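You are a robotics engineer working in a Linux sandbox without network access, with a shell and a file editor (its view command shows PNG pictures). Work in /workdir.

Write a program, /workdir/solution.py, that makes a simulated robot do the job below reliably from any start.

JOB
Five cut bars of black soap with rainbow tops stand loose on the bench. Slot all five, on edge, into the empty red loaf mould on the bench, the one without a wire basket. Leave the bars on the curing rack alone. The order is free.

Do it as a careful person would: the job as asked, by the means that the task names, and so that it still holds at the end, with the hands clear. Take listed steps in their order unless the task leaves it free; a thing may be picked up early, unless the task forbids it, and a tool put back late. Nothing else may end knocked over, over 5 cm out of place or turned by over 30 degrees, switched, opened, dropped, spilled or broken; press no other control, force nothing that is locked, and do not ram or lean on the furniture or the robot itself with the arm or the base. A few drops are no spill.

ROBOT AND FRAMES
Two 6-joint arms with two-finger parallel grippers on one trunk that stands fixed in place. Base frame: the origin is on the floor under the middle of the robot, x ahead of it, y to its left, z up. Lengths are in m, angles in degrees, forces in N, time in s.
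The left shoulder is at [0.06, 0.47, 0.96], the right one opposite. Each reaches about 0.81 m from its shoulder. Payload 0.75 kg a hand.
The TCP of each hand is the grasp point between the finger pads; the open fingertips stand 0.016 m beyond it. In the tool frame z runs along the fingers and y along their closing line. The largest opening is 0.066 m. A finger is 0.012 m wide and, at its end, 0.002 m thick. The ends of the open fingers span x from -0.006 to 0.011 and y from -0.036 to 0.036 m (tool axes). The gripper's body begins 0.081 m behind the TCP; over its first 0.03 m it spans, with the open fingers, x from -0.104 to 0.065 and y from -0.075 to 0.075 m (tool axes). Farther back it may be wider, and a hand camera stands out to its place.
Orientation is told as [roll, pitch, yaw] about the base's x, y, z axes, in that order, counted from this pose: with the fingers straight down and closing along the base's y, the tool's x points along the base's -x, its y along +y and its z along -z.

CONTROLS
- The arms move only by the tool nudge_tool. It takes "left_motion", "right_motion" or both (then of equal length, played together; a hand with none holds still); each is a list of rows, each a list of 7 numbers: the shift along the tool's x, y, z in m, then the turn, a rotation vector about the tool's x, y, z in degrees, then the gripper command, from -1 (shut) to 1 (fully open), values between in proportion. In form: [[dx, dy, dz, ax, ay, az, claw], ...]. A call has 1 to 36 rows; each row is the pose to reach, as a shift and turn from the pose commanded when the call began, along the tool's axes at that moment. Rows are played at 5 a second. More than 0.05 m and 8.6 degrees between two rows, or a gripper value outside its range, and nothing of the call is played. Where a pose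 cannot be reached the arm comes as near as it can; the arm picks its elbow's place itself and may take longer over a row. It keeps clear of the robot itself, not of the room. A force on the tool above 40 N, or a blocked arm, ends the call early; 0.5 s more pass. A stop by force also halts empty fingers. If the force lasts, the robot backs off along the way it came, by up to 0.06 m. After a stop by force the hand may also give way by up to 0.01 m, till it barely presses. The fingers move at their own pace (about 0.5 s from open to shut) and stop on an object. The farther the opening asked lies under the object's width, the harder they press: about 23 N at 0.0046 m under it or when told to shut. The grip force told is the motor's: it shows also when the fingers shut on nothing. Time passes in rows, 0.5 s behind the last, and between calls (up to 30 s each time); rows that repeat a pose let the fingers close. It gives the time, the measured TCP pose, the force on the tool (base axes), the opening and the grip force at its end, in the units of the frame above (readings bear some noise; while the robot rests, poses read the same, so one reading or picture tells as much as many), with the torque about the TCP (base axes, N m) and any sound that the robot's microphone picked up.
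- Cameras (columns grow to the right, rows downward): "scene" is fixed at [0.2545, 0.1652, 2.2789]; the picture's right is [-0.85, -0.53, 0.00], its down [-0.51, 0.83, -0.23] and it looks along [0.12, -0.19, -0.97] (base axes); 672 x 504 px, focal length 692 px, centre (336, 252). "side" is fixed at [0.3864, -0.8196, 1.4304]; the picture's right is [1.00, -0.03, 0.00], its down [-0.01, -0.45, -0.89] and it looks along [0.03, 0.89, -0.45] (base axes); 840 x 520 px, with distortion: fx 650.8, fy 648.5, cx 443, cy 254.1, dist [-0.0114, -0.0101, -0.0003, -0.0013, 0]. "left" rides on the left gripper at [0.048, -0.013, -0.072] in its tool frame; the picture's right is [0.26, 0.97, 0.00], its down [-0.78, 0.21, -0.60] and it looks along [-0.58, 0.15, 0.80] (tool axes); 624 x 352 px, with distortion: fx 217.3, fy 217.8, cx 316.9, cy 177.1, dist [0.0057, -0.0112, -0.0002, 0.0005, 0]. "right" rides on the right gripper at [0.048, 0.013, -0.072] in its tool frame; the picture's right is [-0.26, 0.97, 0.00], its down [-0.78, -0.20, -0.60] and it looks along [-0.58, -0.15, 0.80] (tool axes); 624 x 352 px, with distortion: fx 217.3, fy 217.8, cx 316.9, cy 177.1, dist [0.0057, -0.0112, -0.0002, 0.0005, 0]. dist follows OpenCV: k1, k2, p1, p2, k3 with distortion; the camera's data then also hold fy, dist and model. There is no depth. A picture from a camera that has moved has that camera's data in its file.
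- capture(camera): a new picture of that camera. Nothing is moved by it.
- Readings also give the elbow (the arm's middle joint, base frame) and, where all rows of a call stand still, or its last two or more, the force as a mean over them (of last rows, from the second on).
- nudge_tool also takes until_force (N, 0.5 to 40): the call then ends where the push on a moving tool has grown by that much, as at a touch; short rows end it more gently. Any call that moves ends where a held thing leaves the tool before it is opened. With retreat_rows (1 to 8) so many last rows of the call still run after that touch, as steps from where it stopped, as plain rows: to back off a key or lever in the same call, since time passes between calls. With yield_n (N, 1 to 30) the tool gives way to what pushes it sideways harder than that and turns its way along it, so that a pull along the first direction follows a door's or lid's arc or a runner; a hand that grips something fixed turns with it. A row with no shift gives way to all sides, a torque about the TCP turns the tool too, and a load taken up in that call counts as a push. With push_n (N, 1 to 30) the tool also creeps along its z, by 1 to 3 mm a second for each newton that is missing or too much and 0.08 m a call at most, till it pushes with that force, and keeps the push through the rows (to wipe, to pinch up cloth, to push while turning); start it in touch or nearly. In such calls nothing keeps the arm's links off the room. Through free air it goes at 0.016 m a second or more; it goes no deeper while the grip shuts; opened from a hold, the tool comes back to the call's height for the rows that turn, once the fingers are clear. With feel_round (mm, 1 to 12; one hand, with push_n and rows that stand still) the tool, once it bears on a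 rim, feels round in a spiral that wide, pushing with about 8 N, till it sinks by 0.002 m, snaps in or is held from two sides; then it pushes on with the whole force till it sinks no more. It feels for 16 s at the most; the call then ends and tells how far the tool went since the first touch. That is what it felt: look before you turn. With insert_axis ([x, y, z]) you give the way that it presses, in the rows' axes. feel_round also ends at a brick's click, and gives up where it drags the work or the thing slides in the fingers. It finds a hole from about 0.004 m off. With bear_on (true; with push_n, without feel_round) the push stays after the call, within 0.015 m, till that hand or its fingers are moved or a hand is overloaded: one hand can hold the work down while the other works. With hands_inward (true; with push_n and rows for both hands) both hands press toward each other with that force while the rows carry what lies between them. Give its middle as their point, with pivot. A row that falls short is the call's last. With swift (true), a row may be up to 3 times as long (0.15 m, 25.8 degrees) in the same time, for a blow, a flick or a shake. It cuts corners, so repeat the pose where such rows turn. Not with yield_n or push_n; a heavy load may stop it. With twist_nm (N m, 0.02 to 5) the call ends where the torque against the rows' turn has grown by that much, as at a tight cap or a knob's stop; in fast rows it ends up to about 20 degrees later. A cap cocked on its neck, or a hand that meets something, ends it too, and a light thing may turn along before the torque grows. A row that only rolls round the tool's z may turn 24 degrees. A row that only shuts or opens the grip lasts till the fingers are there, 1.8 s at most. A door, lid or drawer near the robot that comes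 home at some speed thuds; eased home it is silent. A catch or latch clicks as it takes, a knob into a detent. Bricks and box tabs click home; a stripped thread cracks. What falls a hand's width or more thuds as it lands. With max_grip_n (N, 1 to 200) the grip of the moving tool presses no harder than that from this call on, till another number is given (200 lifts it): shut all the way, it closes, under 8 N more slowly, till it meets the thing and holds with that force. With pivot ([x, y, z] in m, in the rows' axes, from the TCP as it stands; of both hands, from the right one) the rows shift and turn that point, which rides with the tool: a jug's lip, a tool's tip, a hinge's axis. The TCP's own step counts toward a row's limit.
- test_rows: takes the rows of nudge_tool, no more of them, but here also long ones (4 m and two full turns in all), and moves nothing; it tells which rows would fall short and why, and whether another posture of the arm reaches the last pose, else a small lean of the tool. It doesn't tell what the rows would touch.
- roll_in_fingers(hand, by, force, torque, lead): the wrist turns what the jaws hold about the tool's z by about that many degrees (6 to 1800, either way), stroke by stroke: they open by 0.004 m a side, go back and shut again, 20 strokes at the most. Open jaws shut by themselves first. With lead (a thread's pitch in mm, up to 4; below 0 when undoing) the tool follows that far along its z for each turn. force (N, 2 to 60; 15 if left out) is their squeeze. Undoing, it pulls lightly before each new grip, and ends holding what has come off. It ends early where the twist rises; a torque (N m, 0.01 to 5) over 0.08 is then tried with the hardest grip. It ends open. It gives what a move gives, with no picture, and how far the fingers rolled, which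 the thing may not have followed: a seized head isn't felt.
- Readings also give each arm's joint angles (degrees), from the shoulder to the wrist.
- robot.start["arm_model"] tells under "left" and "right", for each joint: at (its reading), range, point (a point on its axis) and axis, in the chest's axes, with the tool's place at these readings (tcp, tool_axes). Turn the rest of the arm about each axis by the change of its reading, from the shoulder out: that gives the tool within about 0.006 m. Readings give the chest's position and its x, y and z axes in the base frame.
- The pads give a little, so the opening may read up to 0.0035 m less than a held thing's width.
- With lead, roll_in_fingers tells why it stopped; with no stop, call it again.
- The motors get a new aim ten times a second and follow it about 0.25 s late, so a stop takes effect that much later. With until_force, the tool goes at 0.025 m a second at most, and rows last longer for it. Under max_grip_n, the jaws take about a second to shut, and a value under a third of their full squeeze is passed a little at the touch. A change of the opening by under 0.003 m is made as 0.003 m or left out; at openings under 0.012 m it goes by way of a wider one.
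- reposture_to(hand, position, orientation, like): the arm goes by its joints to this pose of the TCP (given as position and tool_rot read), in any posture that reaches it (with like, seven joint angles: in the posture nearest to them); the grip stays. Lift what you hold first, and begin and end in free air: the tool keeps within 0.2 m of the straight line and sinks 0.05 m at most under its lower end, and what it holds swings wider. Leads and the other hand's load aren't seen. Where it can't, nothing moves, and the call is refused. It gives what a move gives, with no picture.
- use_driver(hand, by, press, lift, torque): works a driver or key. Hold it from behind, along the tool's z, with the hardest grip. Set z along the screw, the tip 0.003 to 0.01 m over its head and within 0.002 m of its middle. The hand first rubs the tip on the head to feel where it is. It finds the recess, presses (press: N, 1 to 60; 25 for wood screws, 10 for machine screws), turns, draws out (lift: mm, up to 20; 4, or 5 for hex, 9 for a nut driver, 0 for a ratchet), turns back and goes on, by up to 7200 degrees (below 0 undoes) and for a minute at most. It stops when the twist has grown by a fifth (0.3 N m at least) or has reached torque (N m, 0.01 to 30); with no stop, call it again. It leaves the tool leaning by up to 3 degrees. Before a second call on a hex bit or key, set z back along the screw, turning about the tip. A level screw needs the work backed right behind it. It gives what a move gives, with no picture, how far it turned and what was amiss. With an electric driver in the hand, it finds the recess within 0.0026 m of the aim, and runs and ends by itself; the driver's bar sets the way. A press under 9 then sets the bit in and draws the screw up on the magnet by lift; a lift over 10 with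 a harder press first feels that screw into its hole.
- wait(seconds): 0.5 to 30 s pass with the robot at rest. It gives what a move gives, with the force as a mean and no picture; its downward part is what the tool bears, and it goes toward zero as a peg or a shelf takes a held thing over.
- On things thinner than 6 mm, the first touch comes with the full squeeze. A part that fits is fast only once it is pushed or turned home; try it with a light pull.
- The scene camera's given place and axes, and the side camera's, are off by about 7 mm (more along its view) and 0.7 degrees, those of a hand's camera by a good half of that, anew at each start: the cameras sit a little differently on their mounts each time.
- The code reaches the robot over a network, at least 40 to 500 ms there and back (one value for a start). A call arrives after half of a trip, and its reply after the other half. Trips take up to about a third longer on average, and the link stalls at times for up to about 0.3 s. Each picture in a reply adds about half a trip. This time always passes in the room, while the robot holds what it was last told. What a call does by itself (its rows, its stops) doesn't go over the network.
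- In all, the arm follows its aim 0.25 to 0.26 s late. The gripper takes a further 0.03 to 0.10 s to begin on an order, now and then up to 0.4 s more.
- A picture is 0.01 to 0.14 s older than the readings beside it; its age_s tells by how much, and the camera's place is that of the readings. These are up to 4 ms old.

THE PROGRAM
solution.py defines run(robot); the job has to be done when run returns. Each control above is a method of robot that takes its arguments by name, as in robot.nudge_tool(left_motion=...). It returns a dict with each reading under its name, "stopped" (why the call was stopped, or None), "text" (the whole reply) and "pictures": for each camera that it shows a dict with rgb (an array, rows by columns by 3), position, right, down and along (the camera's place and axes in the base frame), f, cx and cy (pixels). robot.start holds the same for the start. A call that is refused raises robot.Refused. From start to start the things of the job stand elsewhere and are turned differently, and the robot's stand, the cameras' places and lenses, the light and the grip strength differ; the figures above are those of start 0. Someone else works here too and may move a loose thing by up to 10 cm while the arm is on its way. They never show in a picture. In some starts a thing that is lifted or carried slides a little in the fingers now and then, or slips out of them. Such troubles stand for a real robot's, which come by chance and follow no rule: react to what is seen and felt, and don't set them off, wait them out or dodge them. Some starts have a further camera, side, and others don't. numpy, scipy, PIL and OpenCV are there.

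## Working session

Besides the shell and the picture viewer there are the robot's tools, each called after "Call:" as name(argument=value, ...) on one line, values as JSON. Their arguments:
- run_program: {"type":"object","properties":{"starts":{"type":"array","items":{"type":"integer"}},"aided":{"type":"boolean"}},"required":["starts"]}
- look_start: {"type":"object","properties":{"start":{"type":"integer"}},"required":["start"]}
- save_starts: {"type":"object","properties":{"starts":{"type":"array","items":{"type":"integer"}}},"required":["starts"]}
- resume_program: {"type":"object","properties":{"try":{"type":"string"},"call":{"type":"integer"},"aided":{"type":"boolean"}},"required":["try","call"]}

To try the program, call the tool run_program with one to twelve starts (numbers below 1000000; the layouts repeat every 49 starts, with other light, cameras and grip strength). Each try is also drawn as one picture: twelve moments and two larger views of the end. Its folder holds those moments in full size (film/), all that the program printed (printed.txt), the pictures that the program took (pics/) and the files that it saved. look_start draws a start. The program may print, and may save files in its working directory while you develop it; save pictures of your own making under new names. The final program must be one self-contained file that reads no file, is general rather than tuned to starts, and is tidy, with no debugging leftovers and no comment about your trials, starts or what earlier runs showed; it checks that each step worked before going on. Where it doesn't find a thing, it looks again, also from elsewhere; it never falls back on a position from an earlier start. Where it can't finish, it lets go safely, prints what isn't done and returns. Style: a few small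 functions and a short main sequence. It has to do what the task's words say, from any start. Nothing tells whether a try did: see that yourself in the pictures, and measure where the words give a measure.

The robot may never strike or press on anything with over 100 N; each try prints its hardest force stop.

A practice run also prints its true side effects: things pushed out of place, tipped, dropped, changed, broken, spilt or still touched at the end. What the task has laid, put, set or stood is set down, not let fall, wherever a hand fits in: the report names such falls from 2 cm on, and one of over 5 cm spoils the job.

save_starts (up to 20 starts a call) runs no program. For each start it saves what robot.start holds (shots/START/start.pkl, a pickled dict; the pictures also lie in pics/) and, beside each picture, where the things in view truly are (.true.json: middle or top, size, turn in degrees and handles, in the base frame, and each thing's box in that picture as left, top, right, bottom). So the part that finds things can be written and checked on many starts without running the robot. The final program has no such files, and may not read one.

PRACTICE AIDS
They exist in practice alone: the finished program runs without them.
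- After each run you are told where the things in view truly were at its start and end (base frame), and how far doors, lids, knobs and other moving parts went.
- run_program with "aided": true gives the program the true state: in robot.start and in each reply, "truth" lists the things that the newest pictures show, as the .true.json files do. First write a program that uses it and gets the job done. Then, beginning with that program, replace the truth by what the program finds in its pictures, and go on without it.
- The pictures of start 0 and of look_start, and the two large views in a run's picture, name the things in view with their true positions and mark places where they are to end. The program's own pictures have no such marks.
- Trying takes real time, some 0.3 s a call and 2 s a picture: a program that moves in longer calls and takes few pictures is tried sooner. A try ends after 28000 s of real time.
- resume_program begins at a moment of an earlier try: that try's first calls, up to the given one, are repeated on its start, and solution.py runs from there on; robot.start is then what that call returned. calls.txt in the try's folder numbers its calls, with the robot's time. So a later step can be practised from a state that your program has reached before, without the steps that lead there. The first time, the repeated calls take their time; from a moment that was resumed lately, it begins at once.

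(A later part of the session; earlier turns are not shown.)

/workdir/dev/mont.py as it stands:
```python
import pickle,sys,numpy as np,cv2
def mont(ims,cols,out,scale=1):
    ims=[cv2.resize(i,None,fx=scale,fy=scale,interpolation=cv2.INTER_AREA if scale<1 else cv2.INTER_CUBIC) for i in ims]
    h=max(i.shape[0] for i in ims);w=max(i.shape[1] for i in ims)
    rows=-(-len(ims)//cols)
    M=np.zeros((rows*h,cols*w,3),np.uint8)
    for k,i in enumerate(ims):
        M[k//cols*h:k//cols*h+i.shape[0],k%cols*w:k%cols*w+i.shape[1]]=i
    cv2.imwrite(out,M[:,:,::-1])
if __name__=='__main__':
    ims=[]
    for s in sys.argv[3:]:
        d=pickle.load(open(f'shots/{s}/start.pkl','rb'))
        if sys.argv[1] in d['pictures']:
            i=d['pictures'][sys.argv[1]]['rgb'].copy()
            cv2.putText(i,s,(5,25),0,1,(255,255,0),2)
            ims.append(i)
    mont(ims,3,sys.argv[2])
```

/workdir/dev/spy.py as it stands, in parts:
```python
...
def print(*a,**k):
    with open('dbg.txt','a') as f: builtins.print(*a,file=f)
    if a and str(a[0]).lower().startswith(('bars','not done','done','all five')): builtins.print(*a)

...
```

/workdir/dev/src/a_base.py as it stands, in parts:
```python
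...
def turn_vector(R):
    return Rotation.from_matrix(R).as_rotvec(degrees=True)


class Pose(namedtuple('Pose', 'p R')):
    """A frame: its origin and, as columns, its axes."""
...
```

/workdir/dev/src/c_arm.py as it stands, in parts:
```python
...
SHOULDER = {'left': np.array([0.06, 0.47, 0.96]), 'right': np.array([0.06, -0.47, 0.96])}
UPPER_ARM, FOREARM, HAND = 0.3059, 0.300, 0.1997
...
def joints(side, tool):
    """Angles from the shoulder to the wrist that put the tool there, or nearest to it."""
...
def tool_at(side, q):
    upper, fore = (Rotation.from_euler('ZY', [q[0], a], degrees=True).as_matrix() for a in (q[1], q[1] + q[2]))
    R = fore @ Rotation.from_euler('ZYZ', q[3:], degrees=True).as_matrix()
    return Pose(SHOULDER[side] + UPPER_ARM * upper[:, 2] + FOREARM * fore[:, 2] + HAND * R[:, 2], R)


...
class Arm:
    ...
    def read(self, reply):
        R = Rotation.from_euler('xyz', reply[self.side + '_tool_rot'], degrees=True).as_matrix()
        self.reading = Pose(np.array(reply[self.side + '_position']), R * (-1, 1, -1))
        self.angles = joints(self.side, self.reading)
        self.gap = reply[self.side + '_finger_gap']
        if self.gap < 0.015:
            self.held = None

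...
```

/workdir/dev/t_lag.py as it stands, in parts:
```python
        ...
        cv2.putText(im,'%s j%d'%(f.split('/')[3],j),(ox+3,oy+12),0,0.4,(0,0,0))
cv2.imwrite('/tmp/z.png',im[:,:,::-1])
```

```bash
cd /workdir/dev; cat > t_f.py <<'E'
import sys,pickle,glob,re
exec(''.join(open('/workdir/dev/'+f).read() for f in ('src/a_base.py','src/b_vision.py','src/c_arm.py')))
L=pickle.load(open(glob.glob('/workdir/runs/%s*/log.pkl'%sys.argv[1])[0],'rb')); side=sys.argv[2]; a,b=int(sys.argv[3]),int(sys.argv[4])
for n,(name,k,r) in enumerate(L):
    if not a<=n<=b or name=='capture': continue
    if name=='nudge_tool' and side+'_motion' not in k or name=='reposture_to': continue
    q=r[side+'_joint angles']; p=np.array(r[side+'_position']); rows=k[side+'_motion']
    print(n,'rows',len(rows),'d',np.round(np.array(rows[-1][:3])*1e3).astype(int),'p',np.round(p*1e3).astype(int),'q',np.round(q).astype(int)[[0,1,3,4,5,6]],'F',np.round(r[side+'_contact_force']).astype(int),'gap',r[side+'_finger_gap'],(r['stopped'] or '')[8:15],'OOR' if 'out of reach' in r['text'] else '')
E
python3 t_f.py 032_start38 left 40 125; python3 t_f.py 032_start38 left 205 232; grep -m1 -A1 "STOP 48" ../runs/032_start38/dbg.txt
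```

```text
40 rows 8 d [  -9 -135  -23] p [ 471   96 1112] q [ 34  15  72  30  58 128] F [-18  11  -9] gap 0.0255  
42 rows 6 d [  3 -23  54] p [ 509   64 1085] q [ 35  18  79  42  35 109] F [ 4 -1  6] gap 0.0255  
44 rows 14 d [47  8 84] p [ 534  -30 1074] q [ 42  36  52  30  37 124] F [ 6 -4  7] gap 0.0255  
45 rows 20 d [-28  12  25] p [ 536  -36 1038] q [ 43  44  40  17  50 134] F [ 6 -3 10] gap 0.0255  
46 rows 3 d [-2  2  5] p [ 537  -36 1033] q [ 43  44  40  17  49 134] F [2 2 8] gap 0.0255  
48 rows 10 d [-43  18  40] p [ 536  -36 1022] q [ 43  43  44  17  46 133] F [-23  20 -10] gap 0.0255 in row  
52 rows 8 d [ 70 -23 -86] p [ 527  -29 1091] q [ 43  44  29  14  60 139] F [ 16 -14   1] gap 0.0255  
53 rows 20 d [-420 -174 -445] p [ 528  -23 1094] q [ 43  43  30  14  60 138] F [-26  24 -14] gap 0.0255 in row  
55 rows 20 d [-417 -168 -451] p [ 544    0 1079] q [ 41  42  33  14  61 139] F [-28  21 -14] gap 0.0255 in row  
57 rows 4 d [ 26  -7 -41] p [ 541    2 1085] q [ 41  44  29  13  65 140] F [-10   8  -7] gap 0.0255 in row  
59 rows 4 d [ 18  -4 -41] p [ 535    8 1091] q [ 41  42  30  13  67 141] F [-26  22 -15] gap 0.0255 in row  
61 rows 20 d [-464 -134 -443] p [ 550   35 1077] q [ 38  41  33  12  67 141] F [-17  13  -7] gap 0.0255 in row  
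64 rows 4 d [ 25  -5 -50] p [ 546   39 1088] q [ 38  42  28  12  72 142] F [ -3   1 -10] gap 0.0255  
65 rows 12 d [-46  49 -70] p [ 543   41 1094] q [ 38  41  29  13  72 141] F [-27  21 -17] gap 0.0255 in row  
67 rows 12 d [-30  46 -97] p [ 539   45 1086] q [ 37  39  34  14  71 140] F [-27  21 -17] gap 0.0255 in row  
69 rows 4 d [  8  -4 -10] p [ 540   44 1087] q [ 37  42  29  14  74 142] F [-29  21 -16] gap 0.0255  
70 rows 12 d [-31  47 -88] p [ 534   47 1086] q [ 37  39  34  16  73 140] F [-28  20 -17] gap 0.0255 in row  
73 rows 7 d [  5  17 -45] p [ 511   58 1088] q [ 36  20  75  36  37 116] F [ 21 -16   4] gap 0.0255  
75 rows 14 d [50  9 76] p [ 534  -28 1086] q [ 42  36  49  25  41 130] F [ 20 -16   4] gap 0.0255  
76 rows 20 d [-52  18  43] p [ 535  -34 1048] q [ 44  45  35  14  54 138] F [-12  13   0] gap 0.0255  
77 rows 6 d [-6  5 12] p [ 538  -36 1032] q [ 44  46  36  14  53 137] F [-6  9  3] gap 0.0255  
79 rows 9 d [-42  18  42] p [ 536  -36 1022] q [ 44  45  39  14  51 136] F [-27  24 -10] gap 0.0255 in row  
83 rows 7 d [ 57 -16 -89] p [ 526  -28 1053] q [ 44  47  29  13  63 140] F [-10  10  -7] gap 0.0255 in row  
85 rows 5 d [ 38  -6 -72] p [ 527  -28 1051] q [ 44  47  29  13  63 140] F [ 14 -13  11] gap 0.0255 in row  
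87 rows 6 d [ 32  -2 -73] p [ 519  -24 1037] q [ 44  48  28  12  67 142] F [-1  0  2] gap 0.0255 in row  
89 rows 7 d [ 36   2 -93] p [ 510  -15 1031] q [ 44  48  28  11  71 143] F [-7  7 -4] gap 0.0255 in row  
91 rows 7 d [  31    4 -100] p [ 506  -10 1030] q [ 44  46  30  11  72 143] F [-23  22 -12] gap 0.0255 in row  
94 rows 6 d [ 26   7 -96] p [ 499   -2 1030] q [ 44  46  29  11  76 144] F [-26  26 -14] gap 0.0255 in row  
96 rows 8 d [  24    9 -100] p [ 496    1 1028] q [ 44  46  30  10  77 145] F [ 9 -8  6] gap 0.0255 in row  
98 rows 8 d [  21   10 -103] p [ 491    6 1030] q [ 44  45  30  10  79 145] F [-14  13  -8] gap 0.0255 in row  
100 rows 6 d [ 15  12 -96] p [ 488    9 1029] q [ 44  45  30  10  80 146] F [1 0 2] gap 0.0255 in row  
102 rows 7 d [ 14  12 -95] p [ 480   14 1041] q [ 44  45  28  10  84 147] F [ 18 -18   6] gap 0.0255 in row  
105 rows 6 d [  7  15 -83] p [ 473   21 1037] q [ 44  44  28   9  87 148] F [-25  24 -14] gap 0.0255 in row  
107 rows 7 d [  2  17 -87] p [ 464   28 1032] q [ 44  44  29   9  89 149] F [10 -8  5] gap 0.0255 in row  
109 rows 7 d [  0  19 -95] p [ 447   46 1053] q [ 44  42  28   9  96 150] F [ 24 -23 -11] gap 0.0255  
110 rows 4 d [-14   9  -1] p [ 436   54 1036] q [ 45  43  29   9 100 151] F [ 0 -1 -9] gap 0.0255  
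111 rows 5 d [-14  13  -8] p [ 421   66 1040] q [ 45  44  26  10 107 152] F [ -3   2 -12] gap 0.0255  
113 rows 5 d [-15  12  -1] p [ 406   80 1047] q [ 45  44  26  10 114 154] F [ -6   6 -13] gap 0.0255  
114 rows 4 d [-14   9   1] p [ 393   91 1051] q [ 45  44  25  11 119 154] F [-15  13 -15] gap 0.0255  
115 rows 4 d [-12   8   2] p [ 383   98 1036] q [ 45  44  28  11 121 154] F [-17  17 -10] gap 0.0255 in row  
117 rows 5 d [-29  34 -63] p [ 377   99 1044] q [ 45  42  29  12 121 155] F [-22  20  -8] gap 0.0255 in row  
119 rows 5 d [-24  30 -52] p [ 363  107 1079] q [ 46  39  29  13 124 156] F [ 17 -18   4] gap 0.0255  
120 rows 20 d [-532 -133  -51] p [ 396  144 1086] q [ 40  36  33  12 122 156] F [-26  20 -18] gap 0.0255 in row  
122 rows 20 d [-525 -130  -52] p [ 415  170 1083] q [ 36  35  35  12 121 156] F [-26  19 -18] gap 0.0255 in row  
124 rows 20 d [-522 -125  -45] p [ 328  699 1127] q [-42  -2  80   2  98 154] F [14 12  9] gap 0.0255  
125 rows 8 d [-141  -95   -3] p [ 163  754 1118] q [-70 -16  96  -1  90 154] F [ 6 14  9] gap 0.0255  
205 rows 20 d [184 249  -1] p [ 450  647 1118] q [-19   3  77 -12  84  46] F [-13  -5  -8] gap 0.0661  
206 rows 20 d [ 332 -272  -73] p [ 555  228 1088] q [ 34  24  57 -23  77 -57] F [-19  13 -10] gap 0.0661  
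207 rows 15 d [-312 -169 -113] p [ 354  -81 1051] q [  71   38   43  -32   72 -130] F [-10  30 -11] gap 0.0661  
209 rows 3 d [0 0 0] p [ 354  -81 1052] q [  71   39   43  -32   72 -130] F [-10  28  -9] gap 0.0551  
210 rows 3 d [-10   4  12] p [ 354  -89 1016] q [  71   40   48  -32   66 -126] F [ 11 -30   6] gap 0.0551  
212 rows 5 d [-48   1  54] p [353 -90 970] q [  71   40   55  -34   60 -122] F [ 1 -6  7] gap 0.0551  
213 rows 3 d [0 0 0] p [353 -90 969] q [  71   40   55  -35   60 -122] F [-4 13  1] gap 0.0255  
215 rows 9 d [ 75  -8 -94] p [ 351  -83 1082] q [  71   43   29  -30   81 -135] F [-11  33 -16] gap 0.0255  
216 rows 20 d [   8 -160  -39] p [ 357  -73 1083] q [  70   42   30  -28   81 -127] F [-12  34 -16] gap 0.0255 in row  
218 rows 4 d [ 21  -5 -37] p [ 355  -71 1083] q [  70   42   28  -28   83 -128] F [ 2 -4 -9] gap 0.0255  
219 rows 20 d [  15 -147  -20] p [ 356  -65 1087] q [  69   41   30  -26   83 -124] F [-11  32 -16] gap 0.0255 in row  
221 rows 4 d [ 16  -5 -30] p [ 354  -63 1084] q [  69   41   29  -26   85 -124] F [  8 -23   2] gap 0.0255  
222 rows 20 d [  27 -140  -23] p [ 356  -58 1085] q [  69   40   31  -25   84 -120] F [-12  30 -16] gap 0.0255 in row  
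225 rows 4 d [ 19  -4 -37] p [ 354  -56 1086] q [  69   41   29  -24   87 -122] F [  4 -10  -5] gap 0.0255  
226 rows 20 d [  94 -655 -122] p [ 389  -21 1089] q [  64   38   33  -23   87 -122] F [-16  29 -16] gap 0.0255 in row  
228 rows 4 d [ 15  -2 -33] p [ 386  -20 1096] q [  64   39   28  -23   90 -123] F [ -5  11 -14] gap 0.0255  
229 rows 20 d [  79 -641 -112] p [ 402    0 1096] q [  61   37   32  -22   90 -123] F [-16  26 -15] gap 0.0255 in row  
231 rows 20 d [  77 -625  -97] p [ 420   24 1086] q [  58   36   36  -21   89 -123] F [-16  24 -12] gap 0.0255 in row  
   STOP 48 stopped in row 3 (left hand): the force on the tool passed its limit at 40 N (the readings are from after the stop); the commanded pose is now the measured one
   TEXT 48 stopped in row 3 (left hand): the force on the tool passed its limit at 40 N (the readings are from after the stop); the commanded pose is now the measured one
```

View /workdir/runs/032_start38/film.png

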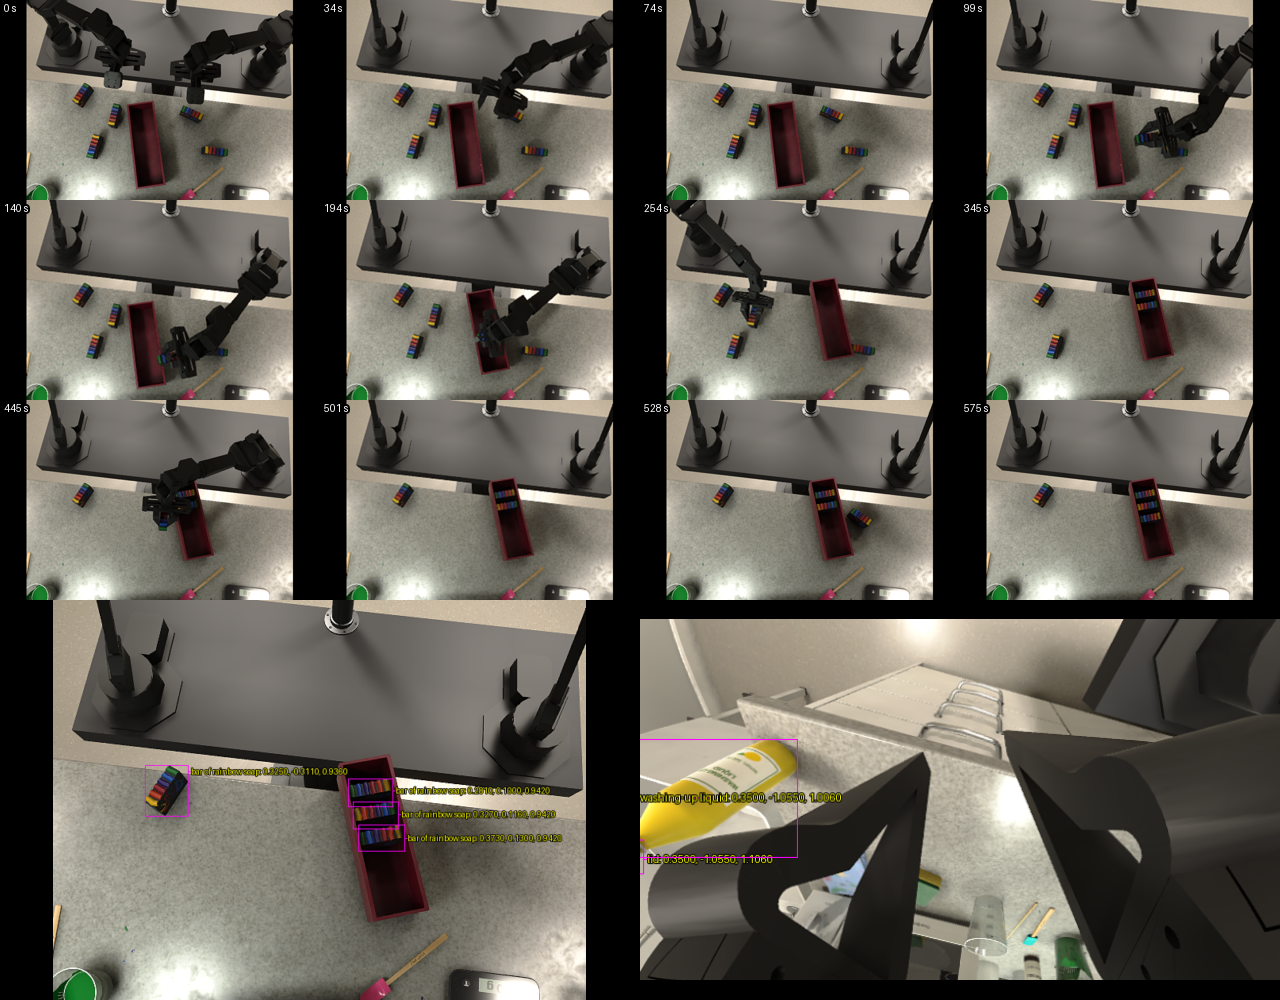

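```bash
cd /workdir/dev; cat > t_tau.py <<'E'
import sys,pickle,glob,re
exec(''.join(open('/workdir/dev/'+f).read() for f in ('src/a_base.py','src/b_vision.py','src/c_arm.py')))
def jac(side,q):
    T=tool_at(side,q); J=np.zeros((6,6))
    for i in range(6):
        U=tool_at(side,q+np.eye(6)[i]*1e-3); J[:3,i]=(U.p-T.p)/np.radians(1e-3); J[3:,i]=turn_vector(U.R@T.R.T)/1e-3
    return J
for d in sorted(glob.glob('/workdir/runs/03[12]*/log.pkl')+glob.glob('/workdir/runs/013*/log.pkl')):
    L=pickle.load(open(d,'rb')); o=[d.split('/')[-2]]
    for side in SHOULDER:
        T=[]
        for name,k,r in L:
            if name!='nudge_tool' or side+'_motion' not in k: continue
            R=Rotation.from_euler('xyz',r[side+'_tool_rot'],degrees=True).as_matrix(); P=Pose(np.array(r[side+'_position']),R*(-1,1,-1)); q=joints(side,P)
            T.append(jac(side,q).T@np.r_[r[side+'_contact_force'],r[side+'_moment']])
        T=np.array(T); lo,hi=np.percentile(T,[7,93],axis=0)
        o.append(side[0]+' sh %.1f..%.1f el %.1f..%.1f q5 %.2f..%.2f'%(lo[1],hi[1],lo[2],hi[2],lo[4],hi[4]))
    print(*o)
E
python3 t_tau.py; python3 t_f.py 032_start44 right 62 100;  python3 t_f.py 032_start43 left 30 72
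```

```text
013_start0 l sh -2.8..3.4 el -5.4..6.0 q5 -4.46..5.30 r sh -3.1..2.6 el -4.3..4.8 q5 -3.16..3.49
013_start1 l sh -2.2..3.3 el -5.3..6.4 q5 -3.70..5.23 r sh -3.6..3.0 el -5.6..6.6 q5 -3.33..4.78
013_start2 l sh -2.5..3.6 el -5.8..6.6 q5 -4.33..4.79 r sh -3.0..3.0 el -5.6..6.4 q5 -4.64..5.11
013_start3 l sh -1.6..2.6 el -4.4..5.9 q5 -3.26..4.54 r sh -3.1..3.8 el -6.7..7.6 q5 -5.24..5.35
031_start4 l sh -3.3..3.3 el -5.9..6.5 q5 -4.58..5.03 r sh -5.4..4.8 el -6.4..8.0 q5 -4.91..5.46
031_start5 l sh -3.4..4.2 el -5.7..7.6 q5 -4.09..5.57 r sh -4.9..3.8 el -5.9..6.9 q5 -5.11..5.65
031_start6 l sh -3.5..3.6 el -5.3..6.9 q5 -4.82..5.18 r sh -3.8..4.6 el -5.5..6.2 q5 -4.30..4.37
031_start7 l sh -2.6..3.7 el -5.1..6.2 q5 -4.46..4.28 r sh -3.4..4.2 el -5.5..7.1 q5 -3.90..5.14
031_start8 l sh -4.0..3.4 el -4.8..5.7 q5 -3.71..3.77 r sh -5.2..4.3 el -5.9..7.3 q5 -5.13..5.55
031_start9 l sh -0.4..1.2 el -4.6..4.8 q5 -3.21..3.84 r sh -4.3..3.7 el -5.0..5.7 q5 -3.55..4.58
032_start10 l sh -3.2..3.9 el -4.9..5.6 q5 -3.41..4.23 r sh -5.9..3.7 el -6.1..6.6 q5 -3.61..5.10
032_start38 l sh -3.6..5.5 el -5.1..7.9 q5 -3.63..7.14 r sh -3.3..3.3 el -4.8..6.0 q5 -3.06..4.25
032_start43 l sh -4.0..4.4 el -5.5..7.2 q5 -4.07..5.81 r sh -3.2..3.4 el -4.7..6.2 q5 -3.65..4.95
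032_start44 l sh -2.4..4.0 el -6.1..7.5 q5 -4.45..5.71 r sh -3.7..3.3 el -5.1..6.3 q5 -3.95..4.73
032_start8 l sh -4.4..3.2 el -4.7..6.0 q5 -3.14..3.87 r sh -4.8..4.0 el -5.8..7.1 q5 -4.26..5.65
032_start9 l sh -7.9..3.7 el -5.9..5.9 q5 -3.65..4.21 r sh -3.9..3.5 el -5.5..5.9 q5 -4.26..4.84
62 rows 7 d [120 -29  80] p [ 486 -117 1126] q [ 28  24  54  33  78 120] F [-17 -11 -11] gap 0.0252  
64 rows 5 d [20 -2 24] p [ 490  -80 1101] q [ 32  18  73  42  52 105] F [20 10  4] gap 0.0252  
66 rows 13 d [ 25 -16  86] p [ 487    2 1090] q [ 40  29  59  36  50 115] F [3 1 6] gap 0.0252  
67 rows 20 d [-26 -11  30] p [ 489    8 1071] q [ 42  33  51  24  56 124] F [ 9  4 20] gap 0.0253  
68 rows 3 d [-2 -1  5] p [ 489    8 1071] q [ 42  33  52  24  55 123] F [ 9  3 21] gap 0.0253  
71 rows 4 d [ 41  19 -49] p [ 488    9 1106] q [ 42  35  41  22  63 127] F [-20 -19 -13] gap 0.0253  
72 rows 20 d [-429   51 -462] p [ 487 -624 1136] q [-24   4  74   9  79 126] F [17 -7  6] gap 0.0253  
73 rows 12 d [-316  -39 -118] p [ 168 -752 1123] q [-69 -17  96   0  90 125] F [  4 -13   5] gap 0.0253  
75 rows 20 d [ 261 -530  -73] p [ 542 -292 1137] q [ 13  20  53  19  87 127] F [-20  -4 -13] gap 0.0253  
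76 rows 6 d [ 136 -138   69] p [ 476  -96 1125] q [ 34  29  42  24  86 127] F [-19 -13 -13] gap 0.0253  
78 rows 5 d [30  8 22] p [ 491  -55 1103] q [ 36  24  61  28  58 119] F [21 15  5] gap 0.0253  
80 rows 10 d [ 37 -11  45] p [ 486    5 1092] q [ 42  33  46  22  60 128] F [23 20  8] gap 0.0253  
81 rows 20 d [-22  -9  32] p [ 484   14 1065] q [ 45  41  34  12  71 133] F [11 12  2] gap 0.0253  
82 rows 4 d [-2 -3  8] p [ 484   15 1064] q [ 45  41  35  12  70 133] F [14 13 10] gap 0.0253  
85 rows 4 d [ 22   2 -53] p [ 481   12 1077] q [ 46  42  28  12  76 134] F [2 1 5] gap 0.0253 in row  
87 rows 4 d [ 17   0 -57] p [ 470    3 1098] q [ 46  40  29  12  78 134] F [23 22  8] gap 0.0253  
88 rows 20 d [-536    8 -395] p [ 440 -670 1142] q [-30   3  72   4  86 134] F [15 -8  6] gap 0.0253  
89 rows 11 d [-274    5  -57] p [ 168 -754 1122] q [-70 -16  96   0  90 134] F [  5 -11   4] gap 0.0253  
91 rows 20 d [ 164 -567  -75] p [ 536 -286 1137] q [ 14  20  52  17  88 130] F [-19  -5 -12] gap 0.0253  
92 rows 6 d [ 133 -144   64] p [ 464  -92 1126] q [ 35  28  42  22  88 128] F [-21 -15 -16] gap 0.0253  
94 rows 20 d [-515 -121 -345] p [ 337 -712 1138] q [-44  -6  83   6  90 129] F [ 10 -10   7] gap 0.0253  
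95 rows 7 d [-169   20  -20] p [ 168 -752 1124] q [-69 -17  96   0  90 130] F [  6 -11   4] gap 0.0253  
97 rows 20 d [ 113 -362  -17] p [ 391 -447 1103] q [  0   0  82   7 106  56] F [-13   0 -10] gap 0.0253  
98 rows 8 d [141  59  31] p [ 354 -296 1095] q [ 26   6  77   9 111  28] F [-12  -6  -7] gap 0.0253  
99 rows 7 d [-30  -4 100] p [ 354 -295  994] q [26  8 95  8 92 26] F [2 0 5] gap 0.0253  
100 rows 8 d [-9  0 30] p [ 355 -297  977] q [26  8 98  8 88 25] F [ 6 -2 33] gap 0.0256  
30 rows 9 d [-135   10  -40] p [ 318  336 1044] q [ 48  -9 109 -30  92 -67] F [ 2 -1  6] gap 0.0661  
32 rows 3 d [0 0 0] p [ 317  337 1043] q [ 48  -9 109 -30  92 -66] F [ 2 -2  6] gap 0.0551  
33 rows 3 d [-24   3  36] p [ 320  333 1001] q [ 48  -6 114 -30  85 -62] F [ 0 -3  8] gap 0.0551  
35 rows 5 d [-21  -1  33] p [320 335 962] q [ 48  -3 119 -31  78 -58] F [1 0 7] gap 0.0551  
36 rows 3 d [0 0 0] p [319 335 962] q [ 48  -3 119 -31  78 -58] F [0 0 6] gap 0.0255  
38 rows 8 d [  70    0 -107] p [ 319  334 1048] q [ 48  -8 107 -30  93 -66] F [-1  0 -1] gap 0.0 in row  
40 rows 20 d [ 284 -220  104] p [ 248  696 1097] q [-46 -14  99  -6  92 -64] F [ 0  0 -6] gap 0.0  
41 rows 6 d [ 97  25 -12] p [ 162  749 1118] q [-70 -16  96   0  92 -64] F [ 2  2 -7] gap 0.0  
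43 rows 20 d [-237 -372   36] p [ 440  414 1055] q [  21   -5  101  -25   72 -101] F [1 0 8] gap 0.0657  
44 rows 5 d [-97  57 -32] p [ 421  298 1044] q [  39   -3  102  -30   68 -108] F [-1  2  3] gap 0.0657  
46 rows 3 d [0 0 0] p [ 422  298 1043] q [  39   -3  102  -30   68 -108] F [-2  2  3] gap 0.0547  
47 rows 3 d [-23   4  36] p [ 424  293 1003] q [  39    0  107  -32   61 -103] F [ 2 -1  8] gap 0.0547  
49 rows 5 d [-21  -1  34] p [423 294 962] q [ 39   2 112 -35  55 -98] F [ 2 -1  7] gap 0.0547  
50 rows 3 d [0 0 0] p [423 294 962] q [ 39   2 112 -35  55 -98] F [0 0 5] gap 0.0255  
52 rows 8 d [  70   -1 -115] p [ 422  292 1076] q [  40   -3   96  -29   73 -111] F [  2   0 -11] gap 0.0255  
53 rows 20 d [ 3 63 -6] p [ 443  237 1098] q [32  4 79 -1 76 14] F [-15   9 -11] gap 0.0255  
54 rows 19 d [-54 -35  12] p [ 486  186 1108] q [ 24  17  64  24  79 126] F [-18   6 -11] gap 0.0255  
56 rows 6 d [  9 -44  44] p [ 538  165 1081] q [ 21  19  72  41  58 109] F [ 3 -1  6] gap 0.0255  
58 rows 10 d [35  8 54] p [ 548  105 1068] q [ 28  28  61  34  58 119] F [-5  4  0] gap 0.0255  
59 rows 20 d [-26   6  33] p [ 551  100 1038] q [ 31  32  54  22  63 126] F [ 7 -2 12] gap 0.0255  
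60 rows 2 d [0 1 3] p [ 550   97 1033] q [ 31  33  55  22  62 126] F [ 3  1 11] gap 0.0258  
63 rows 5 d [ 40 -12 -56] p [ 551   96 1090] q [ 31  36  39  20  74 131] F [-27  16 -14] gap 0.0255  
64 rows 20 d [-499   59 -440] p [ 340  730 1127] q [-46  -3  82   5  88 128] F [13 12  7] gap 0.0255  
65 rows 7 d [-173    1  -26] p [ 163  749 1119] q [-70 -16  96   0  92 128] F [ 6 13  6] gap 0.0255  
67 rows 20 d [235 496 -43] p [ 532  343 1121] q [ 11  20  53  10  94 135] F [-22   5 -17] gap 0.0255  
68 rows 6 d [124 136  44] p [ 489  159 1106] q [ 31  29  41  12  95 136] F [-24  16 -18] gap 0.0255  
70 rows 20 d [-540   48 -225] p [ 318  719 1131] q [-45  -5  83   3  93 138] F [12 11  8] gap 0.0255  
71 rows 7 d [-152  -39   -7] p [ 162  748 1118] q [-70 -16  96   0  92 138] F [ 6 12  7] gap 0.0255  
```

```bash
cd /workdir/dev; python3 - <<'E'
s=open('t_tau.py').read()
s=s.replace("(U.p-T.p)","(U(-Z*HAND)-T(-Z*HAND))").replace("r[side+'_moment']])","np.zeros(3)])").replace("q5 %.2f..%.2f","q1 %.1f..%.1f").replace("lo[4],hi[4]","lo[0],hi[0]")
open('t_tau.py','w').write(s)
E
python3 t_tau.py; grep -v TEXT ../runs/032_start44/dbg.txt | sed -n 27,52p | cut -c1-140;  grep -v TEXT ../runs/032_start43/dbg.txt | sed -n 18,34p | cut -c1-140; grep -E "PLAN|high|low|pre |miss|FAIL|in  |take|STOP" ../runs/032_start9/dbg.txt | sed -n 25,72p | cut -c1-140
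```

```text
013_start0 l sh -2.8..4.1 el -2.3..2.4 q1 -0.5..0.9 r sh -2.6..4.5 el -2.1..2.4 q1 -0.4..0.4
013_start1 l sh -2.2..2.9 el -2.2..2.2 q1 -0.4..0.7 r sh -3.2..3.3 el -3.1..2.9 q1 -0.4..0.6
013_start2 l sh -2.2..4.1 el -2.4..2.4 q1 -0.2..0.7 r sh -2.7..4.6 el -2.3..1.9 q1 -0.5..0.4
013_start3 l sh -2.6..2.9 el -2.0..2.2 q1 -0.4..0.4 r sh -2.8..4.7 el -2.6..2.5 q1 -0.6..0.4
031_start4 l sh -2.5..4.2 el -2.3..2.3 q1 -0.4..0.5 r sh -4.5..4.3 el -3.2..2.9 q1 -0.7..0.4
031_start5 l sh -2.9..4.1 el -2.4..3.1 q1 -0.4..0.5 r sh -3.8..4.5 el -2.9..2.3 q1 -0.6..0.5
031_start6 l sh -2.8..4.5 el -2.6..2.6 q1 -0.4..0.8 r sh -2.9..4.1 el -2.9..2.8 q1 -0.7..0.6
031_start7 l sh -2.5..4.2 el -2.0..2.4 q1 -0.5..0.7 r sh -2.6..4.8 el -2.1..2.6 q1 -0.6..0.6
031_start8 l sh -3.5..3.8 el -2.5..2.0 q1 -0.4..0.9 r sh -5.0..4.9 el -3.0..2.6 q1 -0.7..0.6
031_start9 l sh -2.3..2.7 el -1.6..1.7 q1 -0.2..0.6 r sh -3.4..4.2 el -3.2..2.5 q1 -0.8..0.5
032_start10 l sh -2.6..3.7 el -2.2..2.6 q1 -0.3..0.6 r sh -4.9..4.0 el -3.1..2.9 q1 -0.5..0.5
032_start38 l sh -3.3..4.7 el -2.4..3.0 q1 -0.5..0.6 r sh -2.7..3.6 el -2.0..2.5 q1 -0.5..0.4
032_start43 l sh -3.3..4.0 el -2.9..2.8 q1 -0.5..0.7 r sh -2.8..4.0 el -2.3..2.6 q1 -0.6..0.4
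032_start44 l sh -2.5..4.1 el -2.4..2.9 q1 -0.4..0.5 r sh -2.9..3.9 el -2.2..2.3 q1 -0.6..0.5
032_start8 l sh -3.6..3.5 el -3.0..2.6 q1 -0.4..0.8 r sh -3.3..4.1 el -3.4..2.2 q1 -0.6..0.5
032_start9 l sh -7.0..4.1 el -4.2..2.6 q1 -0.4..0.6 r sh -3.4..4.2 el -2.7..2.3 q1 -0.8..0.4
     down est [-2.9 -1.7 2.3 | -0.2 0.2 -0.2] true along 47 across 0 z 2 tilt 13 yaw -1 M [0.485, -0.001, 0.947] 0.0
     left true along 56 across 0 z 0 tilt 0 yaw -1 M [0.485, -0.001, 0.947] 0.0
SURVEY call 52 score 0.74 loose 4 in 1 offset [-7.  2.  0.]
 PLAN right bar [ 0.495 -0.279] grip [-16.0 0.0 68.0 | 0.0 39.0 0.0] gap 0.055 slot (0.024, 14) direct
   hover [-3.7 -2.0 5.8 | 0.0 0.0 -0.4] 21
   near [0.2 0.4 1.8 | 0.0 0.0 0.2] 67 tool [0.4 0.4 -0.5 | -0.2 0.3 0.0]
   down [-0.5 -0.3  0.3]
   take [0.8 2.8 0.5 | -0.0 -0.2 0.0] gap 0.0252 y 2.9
      track [-0.1  0.4  0.2] 0.03 gap 0.0252
   high [1.3 -1.0 3.0 | -0.2 0.4 -0.2] 58/55
      track [-0.1 -0.3 -0.4] 0.04 gap 0.0252
   low [-3.8 -3.2 -0.6 | -0.1 0.3 -0.6] 61/33
     pre  est [-5.4 23.5 98.1 | -0.3 10.7 -2.3] true along 11 across 2 z 100 tilt 17 yaw 0 M [0.485, -0.001, 0.947] 0.0
      track [-0.1 -1.4  8.5] 0.07 gap 0.0253
   miss [-9.5 9.6 23.1 | 1.2 10.6 -1.1]
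     FAIL est [-9.5 23.9 80.4 | 1.2 10.6 -1.1] true along 14 across 3 z 82 tilt 17 yaw 1 M [0.485, 0.002, 0.95] 0.0
SURVEY call 74 score 0.74 loose 3 in 1 offset [-7.  2.  0.]
      track [-0.7  0.8 -0. ] 0.05 gap 0.0253
   high [1.9 0.3 3.4 | -0.4 0.1 -0.4] 52/52
      track [ 0.7 -1.5  1.4] 0.06 gap 0.0253
   low [-3.2 -3.5 -0.4 | -0.1 0.1 -0.4] 62/29
     pre  est [-4.4 24.5 101.3 | -0.1 10.8 -2.7] true along 11 across 5 z 102 tilt 15 yaw -1 M [0.485, 0.0, 0.947] 0.0
      track [-0.6  1.2  1.1] 0.07 gap 0.0253
   miss [-3.0 3.3 17.9 | 1.1 2.2 0.2]
     FAIL est [-3.0 17.6 75.1 | 1.1 2.2 0.2] true along 10 across 2 z 76 tilt 13 yaw 0 M [0.485, 0.0, 0.947] 0.0
   STOP 85 stopped in row 4 (right hand): the force on the tool passed its limit at 40 N (the readings are from after the stop); the command
SURVEY call 42 score 0.70 loose 5 in 0 offset [1. 5. 0.]
 PLAN left bar [0.411 0.292] grip [-12.5 0.0 60.0 | 0.0 32.0 0.0] gap 0.055 slot (0.077, 10) direct
   hover [0.1 4.3 2.4 | 0.0 0.0 0.1] 59
   near [0.1 -0.1 0.4 | 0.0 0.0 0.2] 22 tool [1.0 -0.4 -1.0 | 0.1 0.0 -0.2]
   down [ 0.4 -1.   0.4]
   take [-0.2 0.9 0.3 | -0.0 -0.2 -0.0] gap 0.0255 y 0.9
      track [-0.   1.  -4.7] 0.16 gap 0.0255
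   high [0.0 -0.1 1.5 | 0.2 0.0 0.2] 46/42
      track [ 0.  -0.6  1.8] 0.18 gap 0.0255
   low [-0.9 -0.2 0.1 | 0.0 -0.1 0.4] 49/39
     pre  est [-2.9 -17.1 98.1 | 0.3 10.5 1.8] true along 72 across 1 z 95 tilt 22 yaw -1 M [0.481, 0.096, 0.947] 10.0
      track [-4.5 -5.8 16.2] 0.17 gap 0.0258
   miss [-11.1 -2.6 7.8 | -0.6 17.2 0.3]
     FAIL est [-11.1 -12.8 65.9 | -0.6 17.2 0.3] true along 73 across 1 z 66 tilt 23 yaw -3 M [0.481, 0.094, 0.945] 10.0
SURVEY call 66 score 0.70 loose 4 in 0 offset [1. 5. 0.]
      track [-3.6 -5.8 14.7] 0.18 gap 0.0255
   high [0.5 -0.5 1.3 | 0.2 -0.3 0.4] 67/33
 PLAN left bar [0.241 0.13 ] grip [-9.0 0.0 60.0 | 0.0 25.0 0.0] gap 0.055 slot (-0.048, 14) direct
   take [3.2 1.8 0.7 | 0.0 -0.1 -0.6] gap 0.0255 y 1.8
   high [-7.8 -3.7 -9.2 | -1.3 0.4 -3.6] 75/38
   low [-1.9 -3.4 2.6 | 0.8 0.2 -0.4] 65/38
     pre  est [-2.7 -23.9 97.0 | 0.0 10.5 2.6] true along -55 across 7 z 100 tilt 22 yaw -1 M [0.442, -0.027, 0.947] -171.0
   miss [-4.6 -7.0 21.3 | -1.0 7.1 0.7]
     FAIL est [-4.6 -21.3 78.6 | -1.0 7.1 0.7] true along -56 across 3 z 80 tilt 19 yaw -2 M [0.442, -0.028, 0.949] -171.0
   high [-11.3 -3.7 -11.8 | -1.2 -0.6 -2.7] 92/51
   low [4.1 -3.4 2.9 | 0.2 -0.3 0.1] 36/13
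     pre  est [-0.6 -29.4 108.7 | -0.2 10.9 2.9] true along -54 across 7 z 110 tilt 23 yaw 0 M [0.442, -0.027, 0.947] -171.0
   miss [-2.7 -9.1 24.6 | -1.4 5.0 0.8]
     FAIL est [-2.7 -23.4 81.9 | -1.4 5.0 0.8] true along -55 across 3 z 82 tilt 18 yaw -1 M [0.442, -0.029, 0.949] -171.0
   high [-6.9 -3.4 -7.0 | -1.1 -1.4 -2.7] 86/56
   low [3.2 -2.1 2.3 | 0.3 -0.1 -0.4] 68/26
     pre  est [-2.5 -27.5 107.3 | -0.6 11.5 3.1] true along -54 across 7 z 113 tilt 23 yaw -1 M [0.442, -0.027, 0.947] -171.0
   miss [-11.6 -4.5 13.9 | -0.8 17.7 0.5]
     FAIL est [-11.6 -18.8 71.2 | -0.8 17.7 0.5] true along -53 across 3 z 72 tilt 27 yaw -4 M [0.442, -0.03, 0.948] -171.0
 PLAN right bar [0.237 0.08 ] grip [-9.0 0.0 60.0 | 0.0 25.0 0.0] gap 0.055 slot (-0.048, 14) direct
   take [-0.2 -0.4 -0.6 | 0.0 0.0 0.1] gap 0.0255 y -0.4
   high [-0.1 1.2 0.6 | 0.7 -0.8 -0.1] 74/67
   low [1.2 -0.2 -0.2 | -0.0 -0.0 -0.1] 45/34
     pre  est [-4.3 25.1 100.9 | 0.0 10.7 -2.8] true along -56 across 2 z 103 tilt 18 yaw 0 M [0.442, -0.029, 0.947] -171.0
   miss [-0.9 2.2 1.2 | 0.3 2.5 -0.2]
     in   est [-0.9 16.5 58.5 | 0.3 2.5 -0.2] true along -54 across 0 z 60 tilt 15 yaw 0 M [0.442, -0.029, 0.947] -171.0
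   miss [1.1 3.5 1.0 | 0.5 -1.0 -0.3]
 PLAN left bar [0.359 0.299] grip [-12.5 0.0 60.0 | 0.0 32.0 0.0] gap 0.055 slot (-0.096, 3) direct
   take [1.2 0.5 2.1 | -0.0 -0.1 0.2] gap 0.0255 y 0.5
   high [-11.0 -0.9 -8.7 | 0.3 -0.3 -3.3] 35/30
   low [-1.1 -7.9 1.7 | 0.3 0.1 -1.4] 33/9
     pre  est [-4.1 -4.6 100.1 | 0.1 10.9 0.8] true along -98 across 6 z 98 tilt 18 yaw 0 M [0.442, -0.029, 0.947] -171.0
   miss [-10.9 -4.7 18.0 | -0.8 13.6 0.6]
     FAIL est [-10.9 -7.7 76.9 | -0.8 13.6 0.6] true along -97 across 4 z 74 tilt 20 yaw -1 M [0.443, -0.034, 0.949] -172.0
   high [-8.0 -0.9 -7.5 | 0.9 -0.9 -3.0] 64/24
   low [1.5 -4.5 0.9 | 0.2 -0.2 -0.7] 54/4
     pre  est [-5.7 -2.9 111.3 | -0.1 11.6 0.2] true along -100 across 4 z 109 tilt 19 yaw -1 M [0.443, -0.033, 0.947] -172.0
   miss [-3.2 -3.0 21.9 | -0.9 7.1 0.4]
     FAIL est [-3.2 -6.1 80.8 | -0.9 7.1 0.4] true along -96 across 3 z 78 tilt 14 yaw -1 M [0.443, -0.034, 0.949] -172.0
   high [-7.4 -0.5 -6.5 | 0.7 -1.0 -2.7] 52/24
   low [3.2 -3.4 2.0 | 0.1 -0.2 -0.6] 52/5
     pre  est [-3.9 -5.2 101.6 | 0.1 11.1 0.3] true along -96 across 5 z 102 tilt 19 yaw -1 M [0.443, -0.033, 0.947] -172.0
   miss [-3.9 -3.3 18.5 | -0.5 10.9 0.6]
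     FAIL est [-3.9 -6.4 77.5 | -0.5 10.9 0.6] true along -94 across 5 z 76 tilt 17 yaw -3 M [0.443, -0.032, 0.948] -171.0
 PLAN left bar [0.237 0.081] grip [-12.5 0.0 60.0 | 0.0 32.0 0.0] gap 0.055 slot (-0.096, 3) direct
   take [-1.5 0.4 -0.2 | -0.2 -0.2 -0.3] gap 0.0255 y 0.6
   high [-10.5 -0.4 -8.7 | 0.3 -0.4 -3.3] 37/32
   low [-1.0 -3.9 1.2 | 0.2 0.2 0.6] 10/7
   high [-10.8 -0.5 -8.9 | 0.3 -0.4 -3.4] 37/32
   low [-1.8 -7.4 3.0 | 0.4 0.1 -1.2] 22/10
```

```bash
cd /workdir/dev; grep -h -E "cal |errors" ../runs/032_start{38,44}/dbg.txt | cut -c1-150; python3 - <<'E'
import glob,cv2,sys
from mont import mont
R='/workdir/runs/032_start'
f=sorted(glob.glob(R+'38/v*cal*'))[:4]+sorted(glob.glob(R+'9/v*cal*'))[:2]+[sorted(glob.glob(R+'44/v*low*'))[-1],sorted(glob.glob(R+'9/v*low*'))[-3],sorted(glob.glob(R+'38/v*scene*'))[1]]
ims=[]
for x in f:
    i=cv2.imread(x)[:,:,::-1].copy(); i=cv2.resize(i,None,fx=704/i.shape[0],fy=704/i.shape[0]); cv2.putText(i,x[23:],(10,40),0,1.3,(255,255,0),3); ims.append(i)
mont(ims,3,'/tmp/z.png',0.5)
E
```

```text
   cal left 120 [1.6 2.5 7.3 | -1.1 -3.3 -1.2] [ -29.   38.   32.  -34.   83. -151.]
   cal left 89 [-5.1 1.2 14.7 | -1.0 -2.7 -2.8] [ -49.   19.   61.   -0.   58. -173.]
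   cal left 80 [-16.1 -3.1 10.9 | -0.4 0.6 -3.6] [-68.  38.  33.  33.  83. 166.]
   cal right 64 [0.9 19.2 27.7 | -1.3 -1.1 0.1] [ 66.  26.  52. -35.  78. 154.]
   cal right 69 [7.9 2.3 19.8 | 3.7 -7.1 -2.4] [ 45.   8.  74.  -0.  55. 142.]
   cal right 141 [-3.5 7.3 -6.5 | -1.1 -0.5 0.5] [ 23.  25.  52.  35.  79. 119.]
   errors [array([ 0.5,  0. ,  0.1, -0.9,  1.7, -2.8]), array([-0.3, -0.4, -0.2,  1.1,  0.4,  0.8])] mould [ 0.487 -0.03   0.9  ] rms [0.1 0.1]
   cal left 84 [-6.5 10.8 3.3 | -0.2 0.6 1.1] [ -28.   31.   43.  -34.   80. -136.]
   cal left 73 [-3.8 14.9 1.7 | 1.3 -0.4 2.3] [ -48.   14.   68.   -0.   56. -160.]
   cal left 154 [-2.4 15.9 3.7 | 1.2 0.3 1.9] [ -69.   31.   44.   34.   80. -173.]
   cal right 125 [-8.5 30.5 9.9 | 1.1 -0.5 0.9] [ 68.  28.  49. -34.  79. 173.]
   cal right 128 [-3.1 23.9 15.1 | 2.1 -0.3 -0.1] [ 47.  11.  71.  -0.  56. 162.]
   cal right 136 [4.8 19.8 12.5 | 1.8 -0.4 -1.6] [ 25.  27.  50.  35.  79. 134.]
   errors [array([-0.6, -0. , -0. , -0.6, -1.7,  0.4]), array([-0.5,  0.4,  0.3, -0.4,  2. , -1.1])] mould [ 0.483 -0.009  0.9  ] rms [0.1 2.2 0.9 0.9
```

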